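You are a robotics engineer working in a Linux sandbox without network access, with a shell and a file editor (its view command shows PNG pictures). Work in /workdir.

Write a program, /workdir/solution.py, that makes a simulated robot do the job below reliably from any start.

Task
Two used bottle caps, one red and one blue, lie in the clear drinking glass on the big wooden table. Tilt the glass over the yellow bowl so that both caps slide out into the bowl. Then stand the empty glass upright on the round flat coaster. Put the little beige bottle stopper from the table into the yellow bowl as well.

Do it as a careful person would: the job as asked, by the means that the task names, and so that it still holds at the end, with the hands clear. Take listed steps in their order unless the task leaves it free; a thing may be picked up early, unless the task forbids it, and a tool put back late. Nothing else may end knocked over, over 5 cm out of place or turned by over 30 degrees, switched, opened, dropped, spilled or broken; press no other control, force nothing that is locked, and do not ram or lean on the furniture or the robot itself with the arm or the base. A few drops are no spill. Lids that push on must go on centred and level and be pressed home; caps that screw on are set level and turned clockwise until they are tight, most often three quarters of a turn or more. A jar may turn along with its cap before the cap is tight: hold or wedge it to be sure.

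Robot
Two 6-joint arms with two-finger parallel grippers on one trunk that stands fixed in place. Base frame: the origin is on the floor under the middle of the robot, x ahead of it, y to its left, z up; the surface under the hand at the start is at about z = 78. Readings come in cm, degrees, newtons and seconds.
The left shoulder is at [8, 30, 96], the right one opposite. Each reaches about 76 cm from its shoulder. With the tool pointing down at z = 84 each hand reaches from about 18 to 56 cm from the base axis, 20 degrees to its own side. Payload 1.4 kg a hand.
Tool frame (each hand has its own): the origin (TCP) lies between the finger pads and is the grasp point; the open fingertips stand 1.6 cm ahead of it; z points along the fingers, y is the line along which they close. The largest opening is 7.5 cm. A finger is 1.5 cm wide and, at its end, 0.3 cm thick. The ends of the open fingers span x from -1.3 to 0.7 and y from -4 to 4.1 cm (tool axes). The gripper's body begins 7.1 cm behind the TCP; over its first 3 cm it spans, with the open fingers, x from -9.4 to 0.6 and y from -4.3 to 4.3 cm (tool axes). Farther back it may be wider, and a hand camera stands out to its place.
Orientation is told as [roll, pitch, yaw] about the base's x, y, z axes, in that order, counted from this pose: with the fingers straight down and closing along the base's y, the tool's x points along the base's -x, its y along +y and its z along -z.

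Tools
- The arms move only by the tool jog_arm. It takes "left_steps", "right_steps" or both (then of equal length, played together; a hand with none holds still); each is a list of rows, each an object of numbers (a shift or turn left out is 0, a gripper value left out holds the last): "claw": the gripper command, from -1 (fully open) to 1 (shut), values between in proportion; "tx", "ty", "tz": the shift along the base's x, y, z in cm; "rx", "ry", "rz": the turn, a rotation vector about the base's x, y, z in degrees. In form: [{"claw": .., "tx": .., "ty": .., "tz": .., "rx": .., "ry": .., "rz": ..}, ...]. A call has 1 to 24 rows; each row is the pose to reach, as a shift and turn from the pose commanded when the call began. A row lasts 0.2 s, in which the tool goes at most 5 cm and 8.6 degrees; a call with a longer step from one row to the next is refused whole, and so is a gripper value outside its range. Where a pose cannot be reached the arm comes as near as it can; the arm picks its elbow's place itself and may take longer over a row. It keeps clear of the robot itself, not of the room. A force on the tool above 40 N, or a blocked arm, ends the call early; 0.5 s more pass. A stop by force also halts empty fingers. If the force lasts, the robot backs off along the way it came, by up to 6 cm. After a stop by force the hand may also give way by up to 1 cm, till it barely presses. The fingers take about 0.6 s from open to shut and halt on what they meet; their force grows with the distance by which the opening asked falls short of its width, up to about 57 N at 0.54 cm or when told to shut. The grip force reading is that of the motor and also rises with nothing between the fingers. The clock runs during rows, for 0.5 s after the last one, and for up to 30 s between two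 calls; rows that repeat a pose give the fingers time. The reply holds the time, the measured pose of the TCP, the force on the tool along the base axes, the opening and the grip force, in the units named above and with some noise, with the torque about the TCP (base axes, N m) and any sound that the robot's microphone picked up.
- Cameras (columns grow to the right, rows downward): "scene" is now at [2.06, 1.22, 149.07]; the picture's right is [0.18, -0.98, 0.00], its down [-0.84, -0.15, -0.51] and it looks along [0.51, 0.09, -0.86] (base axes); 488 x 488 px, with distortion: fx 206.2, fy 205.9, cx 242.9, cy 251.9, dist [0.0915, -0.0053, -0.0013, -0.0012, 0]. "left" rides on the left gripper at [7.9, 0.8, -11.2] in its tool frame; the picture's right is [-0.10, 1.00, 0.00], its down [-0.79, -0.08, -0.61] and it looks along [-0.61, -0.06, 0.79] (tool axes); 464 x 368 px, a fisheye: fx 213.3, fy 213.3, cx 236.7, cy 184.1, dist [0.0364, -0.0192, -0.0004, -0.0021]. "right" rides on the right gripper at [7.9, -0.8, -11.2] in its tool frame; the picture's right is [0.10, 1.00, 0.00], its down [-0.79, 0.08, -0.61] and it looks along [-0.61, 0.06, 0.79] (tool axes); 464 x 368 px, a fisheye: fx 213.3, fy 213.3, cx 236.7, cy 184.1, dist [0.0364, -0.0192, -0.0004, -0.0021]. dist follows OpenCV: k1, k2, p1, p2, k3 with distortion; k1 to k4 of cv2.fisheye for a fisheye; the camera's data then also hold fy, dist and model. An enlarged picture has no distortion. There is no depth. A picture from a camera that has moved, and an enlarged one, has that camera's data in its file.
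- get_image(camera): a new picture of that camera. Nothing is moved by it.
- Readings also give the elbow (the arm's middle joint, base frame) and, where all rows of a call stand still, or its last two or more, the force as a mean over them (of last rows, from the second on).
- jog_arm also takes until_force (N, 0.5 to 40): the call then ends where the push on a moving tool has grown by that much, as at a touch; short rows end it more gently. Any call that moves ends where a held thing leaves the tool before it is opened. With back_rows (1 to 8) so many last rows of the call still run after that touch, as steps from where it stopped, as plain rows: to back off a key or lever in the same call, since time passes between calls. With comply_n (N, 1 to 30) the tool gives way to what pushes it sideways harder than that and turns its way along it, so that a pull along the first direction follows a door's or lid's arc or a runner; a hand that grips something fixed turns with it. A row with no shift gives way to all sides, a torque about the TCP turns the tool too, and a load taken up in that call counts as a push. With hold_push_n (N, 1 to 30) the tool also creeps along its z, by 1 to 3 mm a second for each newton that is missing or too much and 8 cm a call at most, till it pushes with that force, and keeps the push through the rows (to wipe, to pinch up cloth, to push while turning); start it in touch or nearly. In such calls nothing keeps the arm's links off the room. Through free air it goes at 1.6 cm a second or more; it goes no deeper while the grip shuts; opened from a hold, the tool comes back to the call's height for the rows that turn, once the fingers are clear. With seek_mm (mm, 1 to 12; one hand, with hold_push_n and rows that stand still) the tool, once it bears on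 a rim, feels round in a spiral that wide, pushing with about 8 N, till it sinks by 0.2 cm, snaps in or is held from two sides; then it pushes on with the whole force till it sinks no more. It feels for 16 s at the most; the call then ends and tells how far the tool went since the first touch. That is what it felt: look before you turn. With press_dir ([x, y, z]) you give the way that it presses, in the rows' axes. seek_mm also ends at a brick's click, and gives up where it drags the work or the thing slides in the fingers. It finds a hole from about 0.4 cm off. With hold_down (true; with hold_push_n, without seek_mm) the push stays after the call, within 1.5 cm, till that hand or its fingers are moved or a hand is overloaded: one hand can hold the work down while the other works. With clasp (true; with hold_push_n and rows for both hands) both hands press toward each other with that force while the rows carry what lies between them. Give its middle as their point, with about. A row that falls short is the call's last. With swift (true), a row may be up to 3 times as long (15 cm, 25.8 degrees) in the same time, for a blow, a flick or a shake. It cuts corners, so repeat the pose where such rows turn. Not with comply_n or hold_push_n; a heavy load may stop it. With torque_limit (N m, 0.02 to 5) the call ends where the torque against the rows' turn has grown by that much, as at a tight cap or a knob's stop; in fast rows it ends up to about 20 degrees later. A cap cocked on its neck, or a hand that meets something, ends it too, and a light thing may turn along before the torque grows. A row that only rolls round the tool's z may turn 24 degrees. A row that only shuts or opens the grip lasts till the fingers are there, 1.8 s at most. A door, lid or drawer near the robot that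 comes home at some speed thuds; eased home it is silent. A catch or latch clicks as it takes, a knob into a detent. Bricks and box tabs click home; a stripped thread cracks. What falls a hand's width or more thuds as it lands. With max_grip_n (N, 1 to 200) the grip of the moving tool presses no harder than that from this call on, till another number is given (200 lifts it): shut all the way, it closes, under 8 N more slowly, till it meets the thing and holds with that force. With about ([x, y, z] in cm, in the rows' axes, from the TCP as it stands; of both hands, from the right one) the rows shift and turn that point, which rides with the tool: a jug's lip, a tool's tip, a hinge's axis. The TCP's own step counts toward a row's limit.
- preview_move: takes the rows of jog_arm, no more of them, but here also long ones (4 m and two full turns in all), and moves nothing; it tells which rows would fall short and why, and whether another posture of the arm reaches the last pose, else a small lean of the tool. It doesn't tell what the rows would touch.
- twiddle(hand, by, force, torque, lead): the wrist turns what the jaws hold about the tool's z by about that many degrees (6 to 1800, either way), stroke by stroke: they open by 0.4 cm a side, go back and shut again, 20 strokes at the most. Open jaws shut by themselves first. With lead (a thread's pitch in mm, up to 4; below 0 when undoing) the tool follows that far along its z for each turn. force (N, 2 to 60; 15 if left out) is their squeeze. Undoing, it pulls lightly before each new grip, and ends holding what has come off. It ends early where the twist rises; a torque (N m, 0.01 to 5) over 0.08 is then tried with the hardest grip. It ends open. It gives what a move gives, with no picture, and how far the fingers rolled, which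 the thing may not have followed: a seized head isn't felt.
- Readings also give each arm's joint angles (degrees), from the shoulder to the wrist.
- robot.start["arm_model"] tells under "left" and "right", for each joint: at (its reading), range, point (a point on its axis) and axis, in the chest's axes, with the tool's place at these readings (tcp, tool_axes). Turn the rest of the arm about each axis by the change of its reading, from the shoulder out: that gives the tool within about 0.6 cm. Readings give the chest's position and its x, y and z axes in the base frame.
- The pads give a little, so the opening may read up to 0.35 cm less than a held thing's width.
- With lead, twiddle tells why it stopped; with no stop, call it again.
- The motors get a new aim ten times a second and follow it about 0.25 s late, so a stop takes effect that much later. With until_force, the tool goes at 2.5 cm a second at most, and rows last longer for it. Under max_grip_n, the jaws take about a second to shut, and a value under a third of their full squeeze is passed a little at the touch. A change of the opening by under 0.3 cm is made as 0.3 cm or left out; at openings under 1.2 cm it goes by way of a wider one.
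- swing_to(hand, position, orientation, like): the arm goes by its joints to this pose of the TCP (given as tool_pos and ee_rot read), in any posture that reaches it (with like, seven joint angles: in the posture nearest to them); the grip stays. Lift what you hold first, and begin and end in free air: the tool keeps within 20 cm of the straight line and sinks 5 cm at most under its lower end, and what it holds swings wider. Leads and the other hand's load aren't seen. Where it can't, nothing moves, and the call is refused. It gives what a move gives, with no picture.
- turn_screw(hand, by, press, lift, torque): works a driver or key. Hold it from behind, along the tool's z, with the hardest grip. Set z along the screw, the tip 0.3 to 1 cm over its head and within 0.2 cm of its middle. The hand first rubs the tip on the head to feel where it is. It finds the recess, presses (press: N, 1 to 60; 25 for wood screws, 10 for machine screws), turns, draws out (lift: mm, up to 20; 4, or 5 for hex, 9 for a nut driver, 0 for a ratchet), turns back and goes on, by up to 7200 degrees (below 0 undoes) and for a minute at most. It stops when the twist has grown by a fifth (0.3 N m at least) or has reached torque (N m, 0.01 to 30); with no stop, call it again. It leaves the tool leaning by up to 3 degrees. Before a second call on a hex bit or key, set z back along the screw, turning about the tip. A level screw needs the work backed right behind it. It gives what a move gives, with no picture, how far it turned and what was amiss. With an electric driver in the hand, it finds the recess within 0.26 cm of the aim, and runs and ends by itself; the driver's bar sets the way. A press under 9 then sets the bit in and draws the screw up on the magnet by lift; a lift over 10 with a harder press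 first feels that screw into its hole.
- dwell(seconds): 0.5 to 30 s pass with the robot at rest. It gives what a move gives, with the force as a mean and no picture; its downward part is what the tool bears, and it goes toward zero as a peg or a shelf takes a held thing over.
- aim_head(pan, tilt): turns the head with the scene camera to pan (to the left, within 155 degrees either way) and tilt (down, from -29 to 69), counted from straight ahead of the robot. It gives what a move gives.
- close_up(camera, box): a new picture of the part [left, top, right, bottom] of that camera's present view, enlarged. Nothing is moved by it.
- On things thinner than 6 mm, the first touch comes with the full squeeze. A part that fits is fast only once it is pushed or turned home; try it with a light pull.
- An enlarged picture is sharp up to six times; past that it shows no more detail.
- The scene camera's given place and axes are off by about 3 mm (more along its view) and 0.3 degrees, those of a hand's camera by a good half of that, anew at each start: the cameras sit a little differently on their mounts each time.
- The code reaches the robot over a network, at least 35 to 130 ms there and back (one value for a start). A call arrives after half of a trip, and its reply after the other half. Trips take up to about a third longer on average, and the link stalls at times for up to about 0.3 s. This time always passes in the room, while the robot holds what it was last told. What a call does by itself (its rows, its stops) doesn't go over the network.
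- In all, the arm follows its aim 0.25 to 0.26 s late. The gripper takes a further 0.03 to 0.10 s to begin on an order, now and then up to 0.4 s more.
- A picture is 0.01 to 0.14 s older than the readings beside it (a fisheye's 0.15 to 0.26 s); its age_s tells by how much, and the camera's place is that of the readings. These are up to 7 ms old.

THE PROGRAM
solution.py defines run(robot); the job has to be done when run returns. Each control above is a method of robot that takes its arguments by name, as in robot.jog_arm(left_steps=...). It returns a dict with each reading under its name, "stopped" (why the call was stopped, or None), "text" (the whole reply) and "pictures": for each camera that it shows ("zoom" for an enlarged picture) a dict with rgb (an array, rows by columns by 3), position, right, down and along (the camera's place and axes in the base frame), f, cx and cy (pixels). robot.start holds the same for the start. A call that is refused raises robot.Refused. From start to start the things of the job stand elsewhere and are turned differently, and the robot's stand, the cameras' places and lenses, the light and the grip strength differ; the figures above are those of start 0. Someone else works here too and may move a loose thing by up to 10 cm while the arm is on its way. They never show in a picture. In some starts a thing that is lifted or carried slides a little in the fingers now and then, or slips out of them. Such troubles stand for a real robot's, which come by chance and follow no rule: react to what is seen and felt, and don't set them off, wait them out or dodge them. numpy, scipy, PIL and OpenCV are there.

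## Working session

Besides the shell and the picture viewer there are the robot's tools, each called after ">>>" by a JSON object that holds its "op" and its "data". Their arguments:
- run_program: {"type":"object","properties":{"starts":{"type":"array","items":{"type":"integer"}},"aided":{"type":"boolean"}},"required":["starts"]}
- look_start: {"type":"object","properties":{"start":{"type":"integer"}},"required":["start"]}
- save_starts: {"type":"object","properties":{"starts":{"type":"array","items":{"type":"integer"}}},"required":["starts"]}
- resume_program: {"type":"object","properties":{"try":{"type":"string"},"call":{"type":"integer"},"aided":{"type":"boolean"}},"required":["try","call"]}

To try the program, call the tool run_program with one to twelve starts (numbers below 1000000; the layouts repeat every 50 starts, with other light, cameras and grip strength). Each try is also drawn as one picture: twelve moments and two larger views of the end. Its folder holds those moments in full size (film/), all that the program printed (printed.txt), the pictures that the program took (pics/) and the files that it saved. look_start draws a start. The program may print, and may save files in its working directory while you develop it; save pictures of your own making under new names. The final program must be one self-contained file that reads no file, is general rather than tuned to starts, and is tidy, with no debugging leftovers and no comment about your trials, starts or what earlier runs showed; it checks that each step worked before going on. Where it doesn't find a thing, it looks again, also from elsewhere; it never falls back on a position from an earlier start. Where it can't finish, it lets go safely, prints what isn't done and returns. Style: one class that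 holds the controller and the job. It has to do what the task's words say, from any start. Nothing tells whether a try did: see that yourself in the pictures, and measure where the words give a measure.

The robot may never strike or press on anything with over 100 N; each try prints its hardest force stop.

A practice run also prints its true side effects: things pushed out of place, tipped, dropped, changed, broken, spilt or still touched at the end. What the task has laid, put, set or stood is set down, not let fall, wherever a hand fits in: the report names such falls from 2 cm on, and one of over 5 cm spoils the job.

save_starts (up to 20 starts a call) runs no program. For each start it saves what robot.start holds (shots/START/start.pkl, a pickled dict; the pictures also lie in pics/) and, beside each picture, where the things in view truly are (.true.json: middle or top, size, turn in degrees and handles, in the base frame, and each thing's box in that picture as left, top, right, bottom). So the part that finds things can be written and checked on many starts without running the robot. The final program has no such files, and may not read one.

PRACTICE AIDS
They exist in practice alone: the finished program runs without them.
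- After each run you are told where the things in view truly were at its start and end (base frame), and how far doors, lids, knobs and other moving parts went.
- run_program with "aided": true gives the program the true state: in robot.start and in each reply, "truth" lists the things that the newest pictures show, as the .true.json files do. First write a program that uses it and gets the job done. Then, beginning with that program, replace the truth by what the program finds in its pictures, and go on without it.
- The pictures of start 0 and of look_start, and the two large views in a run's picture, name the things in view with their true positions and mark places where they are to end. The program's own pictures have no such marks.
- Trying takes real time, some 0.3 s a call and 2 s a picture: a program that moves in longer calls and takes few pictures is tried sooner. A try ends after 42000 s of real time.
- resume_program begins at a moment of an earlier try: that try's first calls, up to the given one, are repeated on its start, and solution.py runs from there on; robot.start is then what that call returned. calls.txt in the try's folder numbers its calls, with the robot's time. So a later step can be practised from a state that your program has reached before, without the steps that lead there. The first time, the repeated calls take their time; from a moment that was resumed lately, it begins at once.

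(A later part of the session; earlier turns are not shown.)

```bash
cd /workdir; sed -n 300,700p main.py
```

```text
    In doubt the thing is taken to lie or stand as `lying` says. It is not sought in the
    circles (middle, radius) that are `taken`.
    """
    if name == "glass":
        return (*best_place(rim_scores(picture, centre, reach), centre), None)
    shapes = {None: solid_points(name)}
    if name == "cork":
        shapes.update({direction: lying_points(name, direction) for direction in range(0, 180, 15)})
    rough = outline_scores(picture, COLOUR[name], shapes[None], centre, reach)
    cells = level_grid(centre[:2] - len(rough) // 2 * CELL, rough.shape, TABLE)
    fits, taken = [], list(taken)
    for _ in range(3):
        while taken:
            middle, radius = taken.pop()
            rough[np.linalg.norm(cells - middle, axis=2) < radius] = 0
        spot = best_place(rough, centre)[1]
        fits += [(*best_place(outline_scores(picture, COLOUR[name], points, spot, 2.5), spot), direction)
                 for direction, points in shapes.items()]
        taken.append((spot, 3.0))
    return max(fits, key=lambda fit: fit[0] + 0.15 * ((fit[2] is not None) == lying))


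def on_table(picture, place):
    """Whether the table top surrounds a place."""
    top = picture["wood"] | picture["tan"] | picture["yellow"]
    return sample(picture, top, level_grid(place[:2] - 5, (21, 21), TABLE, 0.5)).mean() > 0.7


def line_directions(grey):
    """For each pixel the direction of the edge or thin line there, as a vector of twice its angle."""
    def slope(sigma, dx, dy, scale):
        return cv2.Sobel(cv2.GaussianBlur(grey, (0, 0), sigma), cv2.CV_32F, dx, dy, scale=scale)

    x, y = slope(0.7, 1, 0, 0.125), slope(0.7, 0, 1, 0.125)
    xx, yy, xy = slope(0.9, 2, 0, 0.25), slope(0.9, 0, 2, 0.25), slope(0.9, 1, 1, 0.25)
    field = 0
    for parts, noise in (([y * y - x * x, -2 * x * y, x * x + y * y], 0.008),
                         ([yy * yy - xx * xx, -2 * xy * (xx + yy), xx * xx + yy * yy + 2 * xy * xy], 0.006)):
        tensor = cv2.GaussianBlur(np.dstack(parts), (0, 0), 0.7)
        field = field + tensor[..., :2] / (tensor[..., 2:] + noise ** 2) / 2
    return field


@functools.lru_cache(maxsize=None)
def glass_lines():
    """Short strokes on and beside the walls, rim and foot of a glass seen along x, and their weights."""
    def wall(side, out, z):
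        radius = np.interp(z, [0.5, 4.2, 9.3], [2.5, 2.93, 3.25]) + out
        return -0.15 * radius, side * radius, z

    def ring(radius, z, angle):
        return radius * np.cos(angle), radius * np.sin(angle), z

    arcs = ((3.22, 9.35, 0, 1), (3.22, 9.35, np.pi, 1), (2.4, 0.62, 0, 1), (2.4, 0.7, np.pi, 0.5),
            (2.45, -0.08, np.pi, 1))
    strokes = [(wall(side, out, z), wall(side, out, z + 0.1), weight / 78)
               for side in (-1, 1) for z in np.linspace(0.6, 8.8, 12)
               for out, weight in ((-0.25, 0.5), (0.0, 0.5), (0.4, -1.0))]
    strokes += [(ring(radius, z + up, angle), ring(radius, z + up, angle + 0.03), share * weight / 52)
                for radius, z, half, share in arcs for angle in half + np.linspace(-1.2, 1.2, 8)
                for up, weight in ((-0.4, -0.5), (0.0, 1.0), (0.4, -0.5))]
    return np.array([stroke[:2] for stroke in strokes]), np.array([stroke[2] for stroke in strokes])


def glass_scores(picture, poses):
    """How well a view from the side shows the glass's lines at each of these poses."""
    strokes, weights = glass_lines()
    field, scores = line_directions(picture["grey"]), []
    for part in np.array_split(np.array(poses), len(poses) // 500 + 1):
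        axes, feet = part[:, :3, :3], part[:, :3, 3]
        rays = np.einsum("nji,nj->in", axes, feet - picture["pose"][:3, 3])
        axes = axes @ Rotation.from_rotvec(np.outer(np.arctan2(rays[1], rays[0]), [0, 0, 1])).as_matrix()
        pixels = project(picture, strokes @ axes.transpose(0, 2, 1)[:, None] + feet[:, None, None]).astype(np.float32)
        seen = cv2.remap(field, pixels[:, :, 0].copy(), None, cv2.INTER_LINEAR)
        angle = 2 * np.arctan2(*(pixels[:, :, 1] - pixels[:, :, 0]).T[::-1]).T
        scores.append((seen[..., 0] * np.cos(angle) + seen[..., 1] * np.sin(angle)) @ weights)
    return np.concatenate(scores)


def glass_is_at(picture, place):
    """Whether a view from the side shows the glass standing at place, and no better outline around it."""
    eye = picture["pose"][:2, 3]
    distance = np.linalg.norm(place[:2] - eye)
    bearing = np.degrees(np.arctan2(*(place[:2] - eye)[::-1]))
    tries = list(itertools.product(np.arange(-32.0, 32.1, 0.5), np.arange(max(12.0 - distance, -10.0), 10.0, 0.6)))
    scores = glass_scores(picture, [shift(*eye, place[2]) @ turn("z", bearing + swing) @ shift(distance + farther)
                                    for swing, farther in tries])
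    swing, farther = tries[scores.argmax()]
    return scores.max() > 0.22 and abs(np.radians(swing)) * distance < 0.7 and abs(farther) < 2.3


def glass_slide(picture, pose):
    """How far along its axis a held glass shows from this pose; it may be a little off in other ways too."""
    middle = SOLIDS["glass"][2] / 2
    tries = np.array(list(itertools.product(
        np.arange(-1.0, 1.1, 0.5), np.arange(-0.4, 0.5, 0.2), np.arange(-5.0, 1.1, 0.125), range(-15, 16, 5))))
    scores = glass_scores(picture, [pose @ shift(x, y, z + middle) @ turn("y", lean) @ shift(z=-middle)
                                    for x, y, z, lean in tries])
    scores -= abs(tries) @ [0.05, 0.0, 0.005, 0.003]
    return tries[scores.argmax(), 2] if scores.max() > 0.22 else 0.0


def pale_spots(picture, centre, reach):
    """The three places around a centre where the wood looks palest, as it does through a lying glass."""
    cells = int(2 * reach)
    grid = level_grid(centre[:2] - cells / 2, [2 * cells + 1] * 2, TABLE + 2.9, 0.5)
    wood = cv2.erode(np.float32(picture["wood"]), np.ones((5, 5)))
    ruddy, share = [sample(picture, cv2.GaussianBlur(a, (0, 0), 1.5), grid) for a in (picture["ruddy"] * wood, wood)]
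    wide, narrow = [cv2.GaussianBlur(np.dstack([ruddy, share]), (0, 0), sigma) + 1e-4 for sigma in (12, 4)]
    pale = (wide[..., 0] / wide[..., 1] - narrow[..., 0] / narrow[..., 1]) * (narrow[..., 1] > 0.5)
    for _ in range(3):
        spot = grid.reshape(-1, 3)[pale.argmax()]
        pale[np.linalg.norm(grid - spot, axis=2) < 5] = -1
        yield np.r_[spot[:2], TABLE]


def fit_fallen(picture, spot, direction=None):
    """Score, place and direction of the glass as it lies near a spot; very near, if its direction is given."""
    best = np.r_[spot[:2], direction or 0.0]
    rough = (3.0, 0.3, 180, 8) if direction is None else (0.9, 0.3, 8, 4)
    for reach, step, swing, notch in (rough, (0.45, 0.15, 8, 2)):
        across = np.arange(-reach, reach + 0.01, step)
        tries = best + list(itertools.product(across, across, range(-swing, swing + 1, notch)))
        scores = glass_scores(picture, [fallen_pose((x, y, TABLE), angle) for x, y, angle in tries])
        best = tries[(scores - 0.02 * np.linalg.norm(tries[:, :2] - spot[:2], axis=1)).argmax()]
    return scores.max(), np.r_[best[:2], TABLE], best[2]


def find_fallen(picture, earlier, centre, reach):
    """Score, place and direction of a lying glass; lines that the same view had earlier count for less."""
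    fits = [fit_fallen(picture, spot) for spot in pale_spots(picture, centre, reach)]
    old = glass_scores(earlier, [fallen_pose(place, direction) for _, place, direction in fits])
    return max([(score - 0.6 * max(share, 0), place, direction) for (score, place, direction), share in zip(fits, old)],
               key=lambda fit: fit[0])


def patch_area(picture, mask):
    """The area in square cm of a mask's largest solid patch, taken to lie on the table."""
    count, labels = cv2.connectedComponents(cv2.morphologyEx(np.uint8(mask), cv2.MORPH_OPEN, np.ones((3, 3))))
    largest = max([(labels == k).sum() for k in range(1, count)] + [0])
    return largest * ((picture["pose"][2, 3] - TABLE) / picture["f"]) ** 2


def bowl_holds(picture, place, name):
    """Whether the cork or a cap shows within the rim of the bowl at place and over its floor."""
    foot, top = np.split(solid_points("bowl"), 2)
    inside = silhouette(picture, place + top * ([1, 1, 1] if name in CAPS else [0.9, 0.9, 1]))
    inside &= silhouette(picture, place + np.vstack([foot, foot + [0, 0, 3]]) * [1.1, 1.1, 1])
    enamel = inside & picture["yellow"]
    if enamel.sum() < 100:
        return False
    if name in CAPS:
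        return patch_area(picture, inside & picture[COLOUR[name]]) > 0.2
    inside &= cv2.dilate(np.uint8(picture["red"] | picture["blue"]), np.ones((7, 7))) == 0
    return patch_area(picture, inside & (picture["ruddy"] > np.median(picture["ruddy"][enamel]) + 0.05)) > 0.9


def glass_holds(picture, place, cap):
    """Whether a cap shows in the glass that stands at place."""
    return patch_area(picture, silhouette(picture, place + solid_points("glass")) & picture[COLOUR[cap]]) > 0.5


def match_grain(pattern, picture, search, step):
    """Pairs of table points, as a picture places them and as the map has them, with scores."""
    eye = picture["pose"][:3, 3]
    height, half = eye[2] - TABLE, 16
    middle = (eye[:2] + 8 * picture["pose"][:2, 2] - MAP_CORNER) / CELL
    extent = min(30, 2.4 * height + 6) / CELL
    low = np.clip(middle - extent, 0, MAP_SIZE).astype(int)
    high = np.clip(middle + extent, 0, MAP_SIZE).astype(int)
    if (high - low).min() < 2 * (half + search):
        return np.zeros((0, 7))
    grid = level_grid(MAP_CORNER + low * CELL, high - low, TABLE)
    valid = sample(picture, cv2.erode(picture["wood"].astype(np.uint8), np.ones((5, 5))), grid) > 0.99
    valid &= np.linalg.norm(grid - eye, axis=2) < 3.4 * height
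    seen = grain(sample(picture, picture["grey"], grid), valid)
    known = np.pad(pattern, search)[low[0]:, low[1]:]
    pairs = []
    for i, j in itertools.product(*[range(half, n - half, step) for n in seen.shape]):
        patch = np.s_[i - half:i + half + 1, j - half:j + half + 1]
        if valid[patch].mean() > 0.75:
            window = known[i - half:i + half + 1 + 2 * search, j - half:j + half + 1 + 2 * search]
            score, at = peak(cv2.matchTemplate(window, seen[patch], cv2.TM_CCORR_NORMED))
            if score > 0.3:
                pairs.append([*grid[i, j], *(grid[i, j] + [*(at - search) * CELL, 0]), score])
    return np.reshape(pairs, (-1, 7))


def fit_camera(picture, pairs, tolerance):
    """The camera's pose that most pairs agree with, and how many do."""
    start = picture["pose"]
    local = apply(np.linalg.inv(start), pairs[:, :3])
    score = pairs[:, 6]

    def misses(change):
        pose = displaced(start, change)
        return (through({"pose": pose}, apply(pose, local), TABLE) - pairs[:, 3:6])[:, :2]

    base = misses(np.zeros(6))
    slope = np.stack([(misses(0.01 * e) - base) / 0.01 for e in np.eye(6)], -1)
    prior = np.array([0.06] * 3 + [0.025] * 3)
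    random, guesses = np.random.default_rng(0), []
    for _ in range(300):
        chosen = random.choice(len(pairs), 3, replace=False)
        a = slope[chosen].reshape(-1, 6)
        guesses.append(-np.linalg.solve(a.T @ a + np.diag(prior ** 2), a.T @ base[chosen].ravel()))
    guess = max(guesses, key=lambda g: score @ np.exp(-((base + slope @ g) ** 2).sum(1) / tolerance ** 2))
    change = least_squares(lambda c: np.r_[(misses(c) * score[:, None]).ravel(), 0.1 * prior * c],
                           guess, loss="cauchy", f_scale=tolerance / 4).x
    return displaced(start, change), int((np.linalg.norm(misses(change), axis=1) < tolerance).sum())


def register(pattern, picture):
    """The true pose of the camera that took a picture of the table, or None."""
    for nod in (0, 4, -4, 8, -8):
        trial = dict(picture, pose=picture["pose"] @ turn("x", nod))
        for search, step, tolerance in ((28, 14, 0.5), (12, 14, 0.3), (5, 11, 0.2)):
            pairs = match_grain(pattern, trial, search, step)
            if len(pairs) < 8:
                break
            trial["pose"], agreeing = fit_camera(trial, pairs, tolerance)
        else:
            if agreeing >= max(14, 0.6 * len(pairs)):
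                return trial["pose"]
    return None


def upright_hold(pitch, height, ahead):
    """The pose in the tool frame of a standing thing that a hand takes from behind.

    The fingers point down by pitch, and the thing's axis passes `ahead` of the TCP at `height`.
    """
    return np.linalg.inv(shift(z=height) @ turn("y", 90 + pitch) @ shift(z=-ahead))


def station(pose, way):
    """The tool's pose moved by (ahead, up) in the plane between the fingers; ahead is level and goes their way."""
    level = turn("z", facing(pose))[:3, 0]
    ahead, up = np.copysign(1, level @ pose[:3, 2]) * level, np.cross(level, pose[:3, 1])
    return shift(*way[0] * ahead + way[1] * up) @ pose


def facing(pose):
    return np.degrees(np.arctan2(-pose[0, 1], pose[1, 1]))


# The ways to hold a thing, the best first.
HOLDS = {
    "glass": [upright_hold(33, 4.2, 0.5), upright_hold(40, 3.6, 0.9), upright_hold(27, 5.5, 0.4)],
    "cork": [upright_hold(pitch, 2.4, 0.4) for pitch in (68, 58, 80, 49)],
    **dict.fromkeys(CAPS, [upright_hold(pitch, height, 1.4) @ shift(-past)
                           for pitch, height, past in ((80, 0.1, 0.0), (68, 0.2, 0.1), (56, 0.3, 0.4))]),
}
LYING_HOLDS = [upright_hold(pitch, 1.1, 1.0) for pitch in (68, 58, 80, 50)]
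# Holds for a fallen glass: those in which it can be stood up, some of them with the hand
# upside down, and then those in which it can only be laid round.
FALLEN_HOLDS = [turn("z", roll) @ upright_hold(pitch, height, -0.2) for roll, pitch, height in (
    (0, 33, 4.2), (180, 36, 5.5), (0, 27, 5.5), (180, 43, 4.5), (180, 52, 4.0),
    (0, -5, 4.6), (0, -20, 4.6), (0, -33, 4.6), (0, -44, 4.6), (0, 10, 4.6))]
# How far the hand may lean round a fallen glass's axis.
FALLEN_LEANS = (0, 12, -12)
# Stations of the hand about the pose in which it grips or lets go.
WAYS = {
    "glass": {"above": (-9, 10), "before": (-9.5, 3), "close": (-6, 1.8), "near": (-3.5, 1),
              "over": (0, 2.5), "lifted": (-1, 8), "at": (0, 0)},
    "fallen glass": {"above": (-2, 10), "before": (-1, 8), "close": (0, 6), "near": (0, 4.5),
                     "over": (0, 2.5), "at": (0, 0)},
    **dict.fromkeys(("cork", *CAPS), {"above": (-2, 11), "before": (0, 7), "close": (0, 4),
                                      "near": (0, 2.5), "over": (0, 2), "at": (0, 0)}),
}
# Opening around a thing, the grip's force, and the widths between which it is in the fingers.
GRIPS = {"cork": (5.2, 20, 1.5, 4.2), **dict.fromkeys(CAPS, (5.0, 10, 2.2, 3.6)),
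         **dict.fromkeys(("glass", "fallen glass"), (OPENING, 40, 5.0, 6.9))}
# The tilt at which the caps lie safe, and how far short of the bowl's middle the lip stays.
POUR_START, POUR_LEAD = 58, 3.0
# How many steps are tried in all, and how often one may fail before it is put off.
ROUNDS, PATIENCE = 16, 4


class Job:
    """The controller of the two arms, and the job done with it."""

    def __init__(self, robot):
        self.robot = robot
        self.state = robot.start
        self.arm = {hand: self.measure_arm(hand) for hand in HANDS}
        self.command = {hand: self.joints(hand) for hand in HANDS}
        self.heading = {hand: np.zeros(6) for hand in HANDS}
        self.trim = {hand: np.zeros(6) for hand in HANDS}
        self.error = {hand: np.zeros(6) for hand in HANDS}
        self.held = {hand: None for hand in HANDS}
        self.hold = {hand: np.eye(4) for hand in HANDS}
        self.width = {hand: 0.0 for hand in HANDS}
        self.gripped_at = {}
        self.lifted = set()
        self.places = {}
        self.lying = {}
        self.inside = {"bowl": set(), "glass": set(CAPS)}
        self.view = None
        self.first_pictures = None
        self.pattern = None

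    # ------------------------------------------------------------ kinematics

    def measure_arm(self, hand):
        """Link lengths and joint ranges, from the arm's model."""
        model = self.state["arm_model"][hand]
        at = np.delete(model["at"], 2)
        base, shoulder, elbow, wrist, swivel, roll = np.delete(model["point"], 2, axis=0)
        pointing = np.array(model["axis"][6])
        centre = roll + pointing * ((swivel - roll) @ pointing)
        forearm = wrist - elbow
        return {
            "side": 1 if hand == "left" else -1,
            "base": np.r_[base[:2], shoulder[2]] + self.state["chest position"],
            "lengths": [np.linalg.norm((shoulder - base)[:2]), np.linalg.norm(elbow - shoulder),
                        np.linalg.norm(forearm), np.linalg.norm(centre - wrist)],
            "bend": at[1] + at[2] - np.degrees(np.arctan2(np.linalg.norm(forearm[:2]), forearm[2])),
            "tool": np.array(model["tool_axes"]) @ (model["tcp"] - centre),
            "range": np.delete(model["range"], 2, axis=0).T,
        }

    def chain(self, hand, q):
        """The poses of the elbow, the two wrist joints and the tool at these joint angles."""
        arm = self.arm[hand]
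        offset, upper, fore, link = arm["lengths"]
        elbow = (shift(*arm["base"]) @ turn("z", -arm["side"] * q[0]) @ shift(offset)
                 @ turn("y", q[1]) @ shift(z=upper))
        wrist = elbow @ turn("y", q[2] - arm["bend"]) @ shift(z=fore)
        swivel = wrist @ turn("y", q[3] + arm["bend"]) @ shift(z=link)
        tool = (swivel @ turn("x", arm["side"] * (90 - q[4])) @ turn("z", -arm["side"] * q[5])
                @ shift(*arm["tool"]))
        return elbow, wrist, swivel, tool

    def pose_at(self, hand, q):
        """Where the tool truly is when the joints read q."""
        return displaced(self.chain(hand, q)[3], self.error[hand])

    def solve(self, hand, pose, margin=0.5):
        """The joint readings that bring the tool truly to pose, or None."""
        arm = self.arm[hand]
        offset, upper, fore, link = arm["lengths"]
        pose = displaced(pose, -self.error[hand])
        centre = apply(pose, -arm["tool"]) - arm["base"]
        azimuth = np.degrees(np.arctan2(centre[1], centre[0]))
        m = turn("z", -azimuth) @ pose
        pitch = (np.arctan2(m[0, 2], m[2, 2]) + np.pi / 4) % (2 * np.pi) - np.pi / 4
        out = np.hypot(*centre[:2]) - offset - link * np.sin(pitch)
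        up = centre[2] - link * np.cos(pitch)
        cosine = (out ** 2 + up ** 2 - upper ** 2 - fore ** 2) / (2 * upper * fore)
        if abs(cosine) > np.cos(np.radians(6 + 3 * margin)):
            return None
        fold = np.arccos(cosine)
        q2 = np.degrees(np.arctan2(out, up) - np.arctan2(fore * np.sin(fold), upper + fore * cosine))
        q3 = np.degrees(fold) + arm["bend"]
        q = np.array([-arm["side"] * azimuth, q2, q3, np.degrees(pitch) - q2 - q3,
                      90 + arm["side"] * np.degrees(np.arcsin(np.clip(m[1, 2], -1, 1))),
                      -arm["side"] * np.degrees(np.arctan2(m[1, 0], m[1, 1]))])
        return q if self.leeway(hand, q) >= margin else None

    def leeway(self, hand, q):
        low, high = self.arm[hand]["range"]
        return min((q - low).min(), (high - q).min())

    def fold(self, hand, q):
        """How far the elbow is from straight."""
        return q[2] - self.arm[hand]["bend"]

    def nearest_hands(self, name):
        return sorted(HANDS, key=lambda hand: np.linalg.norm(self.places[name] - self.arm[hand]["base"]))

    def joints(self, hand):
        return np.delete(self.state[hand + "_joint angles"], 2)

    def read_pose(self, hand):
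        roll, pitch, yaw = self.state[hand + "_ee_rot"]
        return (shift(*self.state[hand + "_tool_pos"]) @ turn("z", yaw) @ turn("y", pitch)
                @ turn("x", roll) @ turn("y", 180))

    def pose(self, hand):
        return displaced(self.read_pose(hand), self.error[hand])

    def gap(self, hand):
        return self.state[hand + "_finger_gap"]

    # ------------------------------------------------------------ motion

    def jog(self, hand, commands, gap=None, **options):
        """Send joint angles as rows of tool poses; a stop or a lost load ends the step."""
        for first in range(0, len(commands), 24):
            start = self.chain(hand, self.command[hand])[3]
            poses = [self.chain(hand, q)[3] for q in commands[first:first + 24]]
            claw = {} if gap is None else {"claw": float(1 - 2 * gap / OPENING)}
            rows = [dict(as_row(difference(start, pose)), **claw) for pose in poses]
            self.state = self.robot.jog_arm(**{hand + "_steps": rows}, **options)
            self.command[hand] = commands[first + len(rows) - 1]
            if self.state["stopped"] or "out of reach" in self.state["text"]:
                for halted in HANDS if self.state["stopped"] else [hand]:
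                    self.command[halted] = self.joints(halted)
                    self.heading[halted], self.trim[halted] = np.zeros(6), np.zeros(6)
```

```bash
cd /workdir; sed -n 700,1090p main.py
```

```text
                    self.heading[halted], self.trim[halted] = np.zeros(6), np.zeros(6)
            if self.held[hand] and self.gap(hand) < self.width[hand] - 1.2:
                name, self.held[hand] = self.held[hand], None
                raise RuntimeError(f"the {name} slipped out of the {hand} hand")
            miss = difference(poses[-1], self.read_pose(hand))
            if self.state["stopped"] or np.linalg.norm(miss[:3]) > 5 or np.linalg.norm(miss[3:]) > 12:
                raise RuntimeError(f"the {hand} arm was held up: {self.state['stopped'] or 'it left its path'}")

    def lead(self, hand, q):
        """By how much the command has to lead joint readings, for friction and sag."""
        height = self.chain(hand, q)[3][2, 3]
        levers = np.array([self.chain(hand, q + np.degrees(0.01) * e)[3][2, 3] - height for e in np.eye(6)]) / 0.01
        sag = SAG * levers * (self.held[hand] == "glass")
        return self.trim[hand] + sag + (FRICTION + DRAG * abs(levers)) * self.heading[hand]

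    def follow(self, hand, path, gap=None):
        """Go through joint readings."""
        low, high = self.arm[hand]["range"]
        last, commands = self.joints(hand), [self.command[hand]]
        for q in path:
            moving = abs(q - last) > 0.12
            self.heading[hand] = np.where(moving, np.sign(q - last), self.heading[hand])
            last = np.where(moving, q, last)
            aim = np.clip(q + self.lead(hand, q), low + 0.2, high - 0.2)
            change = difference(self.chain(hand, commands[-1])[3], self.chain(hand, aim)[3])
            commands += list(np.linspace(commands[-1], aim, row_count(change, 4.4, 7.6) + 1)[1:])
        self.jog(hand, commands[1:] + commands[-1:], gap)

    def through_poses(self, hand, poses):
        path = [self.solve(hand, pose) for pose in poses]
        if any(q is None for q in path):
            raise RuntimeError(f"a pose is out of the {hand} arm's reach")
        self.follow(hand, path)

    def line_to(self, hand, goal, step=1.5):
        """Poses on the straight line from the tool's pose to the goal."""
        start = self.pose(hand)
        change = difference(start, goal)
        return [displaced(start, change * s) for s in np.linspace(0, 1, row_count(change, step, 3 * step) + 1)[1:]]

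    def line(self, hand, goal, step=1.5):
        self.through_poses(hand, self.line_to(hand, goal, step))

    def settle(self, hand, goal, tolerance):
        """Take out what friction has left between the readings and the goal."""
        for _ in range(4):
            miss = difference(self.pose(hand), goal)
            target = self.solve(hand, goal)
            if target is None or (np.linalg.norm(miss[:3]) < tolerance and np.linalg.norm(miss[3:]) < 1.5):
                return
            short = target - self.joints(hand)
            self.trim[hand] = np.clip(self.trim[hand] + 0.8 * short * (abs(short) > 0.12), -1.2, 1.2)
            self.follow(hand, [target])

    def align(self, hand, goal, tolerance=0.2):
        """Bring the tool to a pose near by, going by what the hand's camera last showed."""
        miss = difference(self.pose(hand), goal)
        if np.linalg.norm(miss[:3]) > 0.5 or np.linalg.norm(miss[3:]) > 2:
            self.line(hand, goal, 0.8)
        self.settle(hand, goal, tolerance)

    def swing(self, hand, goal, gap=None):
        """Go to joint readings on an arc that stays clear of the things and above the bowl's rim."""
        start = self.joints(hand)
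        ends = min(self.headroom(hand, q) for q in (start, goal))
        samples = [self.chain(hand, q)[3] for q in np.linspace(start, goal, 13)]
        count = sum(row_count(12 * difference(a, b), 2.6, 5) for a, b in zip(samples, samples[1:])) // 12
        shares = (1 - np.cos(np.linspace(0, np.pi, count + 3)[1:])) / 2
        for rise in range(0, 25, 4):
            path = [start + (goal - start) * s + np.array([0, -rise, 0, 0, 0, 0]) * np.sin(np.pi * s)
                    for s in shares]
            if min(self.headroom(hand, q) for q in path) >= min(ends - 0.3, 2.0):
                break
        self.trim[hand] = np.zeros(6)
        self.follow(hand, path, gap)

    def travel(self, hand, goal, gap=None):
        """Go by the joints to a pose in free air."""
        target = self.solve(hand, goal)
        if target is None:
            raise RuntimeError(f"a pose is out of the {hand} arm's reach")
        self.swing(hand, target, gap)

    def rise(self, hand):
        """Lift the hand and its load above the things, drawing back where the reach ends."""
        pose = self.pose(hand)
        lift = TABLE + SOLIDS["bowl"][2] + 2.5 - apply(pose, self.load_points(hand))[:, 2].min()
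        if lift > 0.5:
            inward = self.arm[hand]["base"][:2] - pose[:2, 3]
            for back in (0, 2, 4, 7):
                goal = shift(*inward * back / np.linalg.norm(inward), lift) @ pose
                if self.solve(hand, goal, 1.5) is not None:
                    return self.line(hand, goal, 1.2)

    def park(self, hand):
        """Take the arm out of the head camera's view of the table."""
        if abs(self.joints(hand) - PARKED).max() > 5:
            self.rise(hand)
            self.swing(hand, PARKED)

    def set_fingers(self, hand, gap, **options):
        self.jog(hand, [self.command[hand]] * 3, gap, **options)

    # ------------------------------------------------------------ clearance

    def load_points(self, hand):
        """Points on the hand and on what it holds, in the tool frame."""
        if not self.held[hand]:
            return hand_points(OPENING)
        return np.vstack([hand_points(round(self.width[hand], 1)),
                          apply(self.hold[hand], solid_points(self.held[hand], 6, 16))])

    def clearance(self, points, without=()):
        """The least distance of points from the things on the table."""
        return min([distance_to(name, place, points).min()
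                    for name, place in self.places.items() if name not in without] + [20.0])

    def headroom(self, hand, q):
        points = apply(self.pose_at(hand, q), self.load_points(hand))
        return min(self.clearance(points, [self.held[hand]]), points[:, 2].min() - TABLE - SOLIDS["bowl"][2])

    # ------------------------------------------------------------ seeing

    def prepared(self, picture):
        return dict(picture, pose=camera_pose(picture), **layers(picture))

    def close_up(self, centre, radius):
        """An enlarged picture of the head camera that shows a place and so much around it."""
        corners = [np.array(centre) + [x, y, 0] for x in (-radius, radius) for y in (-radius, radius)]
        pixels = project(self.view, corners)
        rows, columns = self.view["rgb"].shape[:2]
        side = int(np.clip(np.ptp(pixels, axis=0).max(), 60, min(rows, columns)))
        middle = (pixels.min(axis=0) + pixels.max(axis=0)) / 2
        left, top = np.clip(middle - side / 2, 0, [columns - side, rows - side]).astype(int).tolist()
        reply = self.robot.close_up(camera="scene", box=[left, top, left + side, top + side])
        return self.prepared(reply["pictures"]["zoom"])

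    def survey(self):
        """With the arms out of the way, map the table's grain and find the things."""
        for hand in HANDS:
            self.park(hand)
        if self.view is None:
            self.state = self.robot.aim_head(pan=0, tilt=55)
            self.view = self.prepared(self.robot.get_image(camera="scene")["pictures"]["scene"])
        centres = [np.array([52.0, y, TABLE]) for y in (32, 0, -32)]
        pictures = [self.close_up(centre, 23) for centre in centres]
        grid = level_grid(MAP_CORNER, MAP_SIZE, TABLE)
        seen = [sample(p, cv2.erode(p["wood"].astype(np.uint8), np.ones((5, 5))), grid) > 0.99 for p in pictures]
        total = sum(grain(sample(p, p["grey"], grid), valid) for p, valid in zip(pictures, seen))
        self.pattern = (total / np.maximum(sum(seen), 1)).astype(np.float32)
        self.first_pictures = self.first_pictures or pictures
        self.places, self.lying = {}, {}
        self.take_stock(pictures, centres)
        if self.missing():
            self.search()
        if "glass" in self.missing():
            fits = [find_fallen(*view, 32) for view in zip(pictures, self.first_pictures, centres)]
            score, place, direction = max(fits, key=lambda fit: fit[0])
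            if score > FOUND["fallen glass"]:
                self.places["fallen glass"], self.lying["fallen glass"] = place, direction
                self.inside["glass"].clear()
                self.take_stock(pictures, centres)

    def missing(self):
        """The things that are neither seen, nor held, nor known to be in the bowl or the glass."""
        known = {*self.places, *self.held.values(), *self.inside["bowl"], *self.inside["glass"]}
        if "fallen glass" in known:
            known.add("glass")
        return [name for name in ("glass", *COLOUR) if name not in known]

    def take_stock(self, pictures, centres):
        """Note where these pictures show the missing things: in the bowl, in the glass or on the table."""
        def within(vessel, holds, name):
            seen = vessel in self.places and any(holds(p, self.places[vessel], name) for p in pictures)
            if seen:
                self.inside[vessel].add(name)
            return seen

        for name in self.missing():
            if name in CAPS and (within("bowl", bowl_holds, name) or within("glass", glass_holds, name)):
                continue
            loose = name in ("cork", *CAPS)
            taken = [(self.places[vessel], radius) for vessel, radius in (("bowl", 6.5), ("glass", 3.3))
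                     if loose and vessel in self.places]
            fits = [(*find(p, name, c, 32, taken=taken), p) for p, c in zip(pictures, centres)]
            fits = [(score, place, direction) for score, place, direction, picture in fits
                    if score > FOUND[name] and (not loose or on_table(picture, place))
                    and all(np.linalg.norm(place - middle) > radius for middle, radius in taken)
                    and not (name == "glass" and self.is_coaster_edge(picture, place))]
            if fits:
                _, self.places[name], self.lying[name] = max(fits, key=lambda fit: fit[0])
            elif name == "cork" and name in self.lifted:
                within("bowl", bowl_holds, name)

    def is_coaster_edge(self, picture, place):
        """Whether what looks like the rim of a glass at place is the coaster behind it."""
        behind = through(picture, place + [0, 0, SOLIDS["glass"][2]], TABLE)
        return "coaster" in self.places and np.linalg.norm(behind - self.places["coaster"]) < 2.0

    def search(self):
        """Look for missing things from above, with the hands' cameras."""
        for hand in HANDS:
            for azimuth in (0, 25, 50, -20):
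                if self.missing() and not self.held[hand]:
                    self.swing(hand, np.r_[azimuth, LOOKOUT])
                    picture = self.sight(hand)
                    if picture["sure"]:
                        self.take_stock([picture], [np.r_[self.pose(hand)[:2, 3], TABLE]])
            self.park(hand)

    def sight(self, hand):
        """Take a picture with the hand's camera; learn where the hand truly is, and a glass in it.

        Caps that the head's camera has missed in the bowl are noted as well.
        """
        picture = self.prepared(self.robot.get_image(camera=hand)["pictures"][hand])
        read = self.read_pose(hand)
        mount = np.linalg.inv(read) @ picture["pose"]
        picture["pose"] = self.pose(hand) @ mount
        found = register(self.pattern, picture)
        picture["sure"] = False
        if found is not None:
            error = difference(read, found @ np.linalg.inv(mount))
            if np.linalg.norm(error[:3]) < 4 and np.linalg.norm(error[3:]) < 14:
                self.error[hand] = error
                picture.update(pose=found, sure=True)
        if self.held[hand] == "glass" and self.hold[hand][0, 2] < 0:
            slide = glass_slide(picture, self.pose(hand) @ self.hold[hand])
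            if abs(slide) > 0.8:
                self.hold[hand] = self.hold[hand] @ shift(z=slide)
        if picture["sure"] and self.held[hand] != "glass" and "bowl" in self.places:
            self.inside["bowl"].update(cap for cap in CAPS
                                       if cap in self.missing() and bowl_holds(picture, self.places["bowl"], cap))
        return picture

    def held_by_rim(self, hand):
        """Whether the glass has slid down so far that little of it is left above the fingers."""
        return np.linalg.inv(self.hold[hand])[2, 3] > SOLIDS["glass"][2] - 2.6

    def look(self, hand, name):
        """The place and direction of a thing now, by the hand's camera or the head's; or None.

        A thing that is partly hidden can't be measured, but may be recognised where it was.
        """
        last, lay = self.places[name], self.lying[name]
        picture = self.sight(hand)
        if name == "fallen glass":
            score, place, direction = fit_fallen(picture, last, lay)
            return (place, direction) if picture["sure"] and score > 0.22 else None
        if picture["sure"] and name != "glass":
            score, place, direction = find(picture, name, last, 12, lay is not None)
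            measured, recognised, near = (0.5, 0.1, 2.0) if name == "bowl" else (FOUND[name], 0.3, 0.6)
            if score > measured:
                return place, direction
            if score > recognised and np.linalg.norm(place - last) < near:
                return last, lay
        overhead = self.close_up(last + [0, 0, SOLIDS[name][2] / 2], 14)
        score, place, direction = find(overhead, name, last, 12, lay is not None)
        if score > FOUND[name]:
            return place, direction
        return (last, None) if name == "glass" and glass_is_at(picture, last) else None

    def follow_up(self, hand, name, way, hidden):
        """Look for a thing from a station and note its place; tell whether a new plan is needed.

        `hidden` gathers the stations from which it can't be seen though it has not moved.
        """
        last, lay, hold = self.places[name], self.lying[name], self.hold[hand]
        found = self.look(hand, name)
        if found is None and way not in hidden:
            self.survey()
            self.require(name)
            if np.linalg.norm(self.places[name] - last) < 1.0:
                hidden.add(way)
            return True
        if found is not None:
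            self.places[name], self.lying[name] = found
        lies = self.lying[name]
        half, play = (180, 7) if name == "fallen glass" else (45, 20)
        turned = lay != lies and (None in (lay, lies) or abs((lies - lay + half) % (2 * half) - half) > play)
        if turned or np.linalg.norm(self.places[name] - last) > 1.2 or self.hold[hand] is not hold:
            self.rise(hand)
            return True
        return False

    def require(self, *names):
        missing = [name for name in names if name not in self.places]
        if missing:
            raise RuntimeError("not found: " + ", ".join(missing))

    # ------------------------------------------------------------ planning

    def choose(self, hand, name, options, gap, wanted=3.0):
        """The cheapest of (cost, pose) whose stations the arm reaches with room to spare, or None.

        Where a fallen glass lies against the cork or a cap, the hand may brush them.
        """
        best, least = None, np.inf
        brushed = ["cork", *CAPS] if name == "fallen glass" else []
        for cost, pose in sorted(options, key=lambda option: option[0]):
            if cost >= least:
                break
            stations = [station(pose, way) for way in WAYS[name].values()]
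            joints = [self.solve(hand, s, 3) for s in stations]
            if any(q is None for q in joints):
                continue
            points = np.vstack([apply(s, hand_points(gap)) for s in stations])
            cost += 2.5 * max(0.0, wanted - self.clearance(points, [name, "coaster"]))
            cost += max(0.0, SURE_FOLD - self.fold(hand, joints[-1])) / 6
            if (cost < least and self.clearance(points, [name, "coaster", *brushed]) > 0.6
                    and points[:, 2].min() > TABLE - 0.3 and not self.spills(hand, joints[0])):
                best, least = pose, cost
        return best

    def spills(self, hand, goal):
        """Whether a held glass would tip too far on the way to these joint readings."""
        if self.held[hand] != "glass":
            return False
        tilts = [tilt_of(self.pose_at(hand, q) @ self.hold[hand]) for q in np.linspace(self.joints(hand), goal, 12)]
        return max(tilts) > max(POUR_START + 10, tilts[0] + 4)

    def swings(self, hand, place):
        """Level frames at a place, turned from the arm's own direction, each with its cost."""
        outward = place[:2] - self.arm[hand]["base"][:2]
        bearing = np.degrees(np.arctan2(outward[1], outward[0]))
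        return [(abs(swing) / 25, shift(*place) @ turn("z", bearing + swing)) for swing in range(-90, 91, 6)]

    def plan(self, hand, name, place, holds, direction=None):
        """The tool's pose for having a thing at place in one of these holds, or None.

        A thing that lies in a direction is taken across or along it.
        """
        frames = self.swings(hand, place)
        if direction is not None:
            frames = [(cost, frame) for cost, frame in frames if abs((facing(frame) - direction + 45) % 90 - 45) < 7]
        options = [(cost + 1.2 * rank, frame @ np.linalg.inv(hold))
                   for cost, frame in frames for rank, hold in enumerate(holds)]
        return self.choose(hand, name, options, GRIPS[name][0])

    def plan_grip(self, hand, name):
        place, direction = self.places[name], self.lying[name]
        if name == "fallen glass":
            options = [(rank + abs(lean), fallen_pose(place, direction) @ turn("z", lean) @ np.linalg.inv(hold))
                       for rank, hold in enumerate(FALLEN_HOLDS) for lean in FALLEN_LEANS]
            return self.choose(hand, name, options, OPENING, 1.5)
        return self.plan(hand, name, place, HOLDS[name] if direction is None else LYING_HOLDS, direction)

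    def plan_rest(self, hand, spot):
        """The tool's pose with the held thing on the table; a fallen glass points its mouth at the robot."""
        name, hold = self.held[hand], self.hold[hand]
        if name != "fallen glass":
            return self.plan(hand, name, spot, [hold])
        options = []
        for swing in range(-80, 81, 10):
            pose = shift(*spot) @ turn("z", 180 + swing) @ np.linalg.inv(hold)
            way = self.line_to(hand, station(pose, WAYS[name]["above"]))
            if all(self.solve(hand, on_the_way, 1.5) is not None for on_the_way in way):
                options.append((abs(swing) / 30, pose))
        return self.choose(hand, name, options, OPENING)

    def plan_into(self, hand, vessel):
        """The tool's pose with the held thing on the bowl's floor or just over the glass's mouth."""
        name, options = self.held[hand], []
        points = apply(self.hold[hand], solid_points(name))
        level, aheads = (BOWL_FLOOR, (0.0, 0.8, -0.8, -1.6)) if vessel == "bowl" else (SOLIDS[vessel][2] + 0.8, [0.0])
        level += self.places[vessel][2]
        for (cost, frame), pitch, ahead, drop in itertools.product(
                self.swings(hand, self.places[vessel])[10:-10], range(68, 32, -5), aheads, (0.0, 0.5, 1.0, 1.6, 2.4)):
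            pose = frame @ shift(ahead) @ turn("y", 90 + pitch) @ shift(*-points.mean(axis=0))
            pose[2, 3] += level + drop - apply(pose, points)[:, 2].min()
            if apply(pose, hand_points(0.0))[:, 2].min() > level + 0.2:
                options.append((cost + (68 - pitch) / 20 + abs(ahead) / 2 + 2 * drop, pose))
        return self.choose(hand, name, options, round(self.width[hand] + 1.5, 1), 1.6)

    def free_spots(self, name):
        """Places between the arms with room for a thing, the roomiest and most central first."""
        spots = [np.array([x, y, TABLE]) for x in np.arange(41.0, 60.0, 3) for y in np.arange(-15.0, 16.0, 3)]
        room = [min([np.linalg.norm((spot - place)[:2]) - SOLIDS[other][1] - SOLIDS[name][1]
                     for other, place in self.places.items()] + [6.0]) for spot in spots]
        order = np.argsort([np.linalg.norm(s[:2] - [49, 0]) / 5 - r for s, r in zip(spots, room)])
        return [spots[k] for k in order if room[k] > 1.5]

    # ------------------------------------------------------------ taking and putting

    def approach(self, hand, name, target, planner, ways, gap=None):
        """Go through the stations of planner()'s pose, planning anew when the target has moved.

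        Gives that pose as corrected by the last look, or None where the planner finds none.
        """
        hidden = set()
        for _ in range(8):
```

```bash
cd /workdir; cat devwrap.py; cat mk.sh; cat t60.py; ls runs | tail -30
```

```text
import pickle as _pk, traceback as _tb
_out=open('trace.txt','w')
def _f(a):
    if isinstance(a,np.ndarray):
        if a.shape==(4,4): return 'P'+str(a[:3,3].round(2).tolist())
        return str(a.round(2).tolist()) if a.size<8 else 'arr'
    if isinstance(a,(tuple,list)): return '('+','.join(_f(x) for x in a[:6])+')'
    if isinstance(a,dict): return 'pic' if 'rgb' in a else '{'+','.join(k+':'+_f(v) for k,v in a.items())+'}'
    if isinstance(a,(float,np.floating)): return f'{a:.2f}'
    return 'fn' if callable(a) else str(a)
class _Rec:
    def __init__(s,r): s._r=r; s.start=r.start; s.Refused=r.Refused; s.log=[('start',r.start,r.start)]; s.st=r.start; s.T={}; s.job=None
    def __getattr__(s,n):
        def call(**k):
            r=getattr(s._r,n)(**k)
            if 'left_tool_pos' in r: s.st=r
            r2=dict(r); r2['args']=k
            if s.job is not None: r2['job']=_pk.loads(_pk.dumps({a:getattr(s.job,a) for a in('error','held','hold','places','width')}))
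            s.log.append((k.get('camera',n) if n=='get_image' else n,r2,s.st))
            ex=[l for l in r['text'].split('\n') if 'reach' in l or 'sound' in l or 'short' in l or 'heard' in l]
            if r.get('stopped') or (ex and n!='preview_move') or 'short' in r['text']: print(len(s.log)-1,'!!',n,r.get('stopped'),ex,file=_out)
            for t in r.get('truth',[]):
                o=s.T.get(t['name']); 
                if 'cap' in t['name'] or 'bread' in t['name']: continue
                if o is None or np.linalg.norm(np.subtract(o,t['centre']))>0.4: print(len(s.log)-1,'   truth',t['name'],t['centre'],t.get('tilt'),file=_out); s.T[t['name']]=t['centre']
            return r
        return call
def run(robot):
    rec=_Rec(robot); job=Job(rec); rec.job=job
    def wrap(o,n,extra=None,pre=False):
        fn=getattr(o,n) if o is job else o[n]
        def w(*a,**k):
            if pre: print(len(rec.log)-1,'>>',n,*[_f(x) for x in a],file=_out)
            r=fn(*a,**k)
            if not pre or extra: print(len(rec.log)-1,'  ',n,*[_f(x) for x in a],'->',_f(r),extra(a,r) if extra else '',file=_out)
            return r
        if o is job: setattr(o,n,w)
        else: o[n]=w
    for n in TRACE_PRE:
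        if hasattr(job,n): wrap(job,n,pre=True)
    wrap(job,'survey',lambda a,r:_f(job.places)+str(job.inside)+str({k:v for k,v in job.lying.items() if v is not None}),True)
    wrap(job,'sight',lambda a,r:f"{r['sure']} {_f(job.error[a[0]])} gap {job.gap(a[0])}")
    wrap(job,'align',lambda a,r:_f(difference(a[1],job.pose(a[0]))))
    wrap(job,'touch_down',lambda a,r:_f(difference(a[1],job.pose(a[0]))))
    for n in TRACE_POST:
        if hasattr(job,n): wrap(job,n)
    for n in TRACE_FN:
        if n in globals(): wrap(globals(),n)
    try: job.run()
    except Exception: _tb.print_exc(file=_out); print(_tb.format_exc().strip().split('\n')[-1])
    finally: _out.flush(); _pk.dump(rec.log,open('log.pkl','wb'))
TRACE_PRE=['take','put','pour','set_aside','let_go','approach','search','free_hands']
TRACE_POST=['plan_pour','caps_in_glass','look','plan_into','glass_on_coaster']
TRACE_FN=['glass_is_at','glass_slide']
cat main.py devwrap.py > solution.py
import pickle,types,glob,re
from main import *
np.set_printoptions(linewidth=220,suppress=True,precision=1)
out=[]
for d in sorted(glob.glob('runs/01[0-9]_*')+glob.glob('runs/02*')):
    try: t=open(d+'/trace.txt').read().split('\n'); 
    except Exception: continue
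    pairs=[]; a=None
    for l in t:
        w=l.split()
        if len(w)>2 and w[1]=='align': a=int(w[0])
        if len(w)>2 and w[1]=='touch_down' and ' 2.50 ' in l and a: pairs.append((a,int(w[0]),w[2],[float(x) for x in re.search(r'P\[(.*?)\]',l).group(1).split(',')]))
    if not pairs: continue
    log=pickle.load(open(d+'/log.pkl','rb')); J=Job(types.SimpleNamespace(start=log[0][1]))
    for a,b,h,rest in pairs:
        if log[b][1]['job']['held'][h]!='glass': continue
        hs=[];zs=[];fold=99
        for k in range(a,b+1):
            J.state=log[k][2]; J.error=log[b][1]['job']['error']; hs.append(J.pose(h)[2,3]-rest[2]); fold=min(fold,J.joints(h)[2]-J.arm[h]['bend'])
            g=[x for x in log[k][1].get('truth',[]) if 'glass' in x['name']]; zs.append(g[0]['centre'][2] if g else np.nan)
        out.append((fold,d[5:],h,rest,np.array(hs),np.array(zs)))
pickle.dump(out,open('td.pkl','wb'))
out.sort(key=lambda x:x[0]); print(len(out),np.percentile([o[0] for o in out],[5,10,25,50,75]))
for o in out[:22]: print(round(o[0]),o[1],o[2][0],np.array(o[3][:2]),o[4],o[5][-1])
print('end heights',np.sort([o[4][-1] for o in out])[[0,1,2,3,-8,-7,-6,-5,-4,-3,-2,-1]])
print('largest rises',sorted([(round(float(np.diff(o[4]).max()),2),round(o[0])) for o in out])[::-1][:10])
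print('truth z at end',sorted([(float(o[5][-1]),o[1]) for o in out if o[5][-1]==o[5][-1]])[::-1][:6])
log=pickle.load(open('runs/025_start262/log.pkl','rb')); J=Job(types.SimpleNamespace(start=log[0][1]))
for k in (57,59,61,66,68,70,72):
    n,r,st=log[k]; J.state=st; J.error=log[k+1][1]['job']['error']; p=J.prepared(r['pictures'][n]); p['pose']=J.pose(n)@np.linalg.inv(J.read_pose(n))@p['pose']
    s,pl,_=find(p,'glass',np.r_[J.pose(n)[:2,3],78],32); print(k,round(s,2),pl,'ray hits',through(p,pl+[0,0,9.3],78.6))
022_start216
022_start224
023_start205
023_start206
023_start211
023_start216
023_start217
023_start221
023_start224
023_start228
024_start206
024_start213
024_start217
024_start219
024_start222
024_start224
024_start226
024_start229
025_start207
025_start208
025_start250
025_start251
025_start252
025_start253
025_start254
025_start259
025_start262
025_start264
025_start265
025_start273
```

```bash
cd /workdir; sh mk.sh; python -c "import solution"; awk 'length>120' main.py | wc -l; python -m pyflakes main.py 2>&1 | head
```

```text
0
python3.13: No module named pyflakes
```

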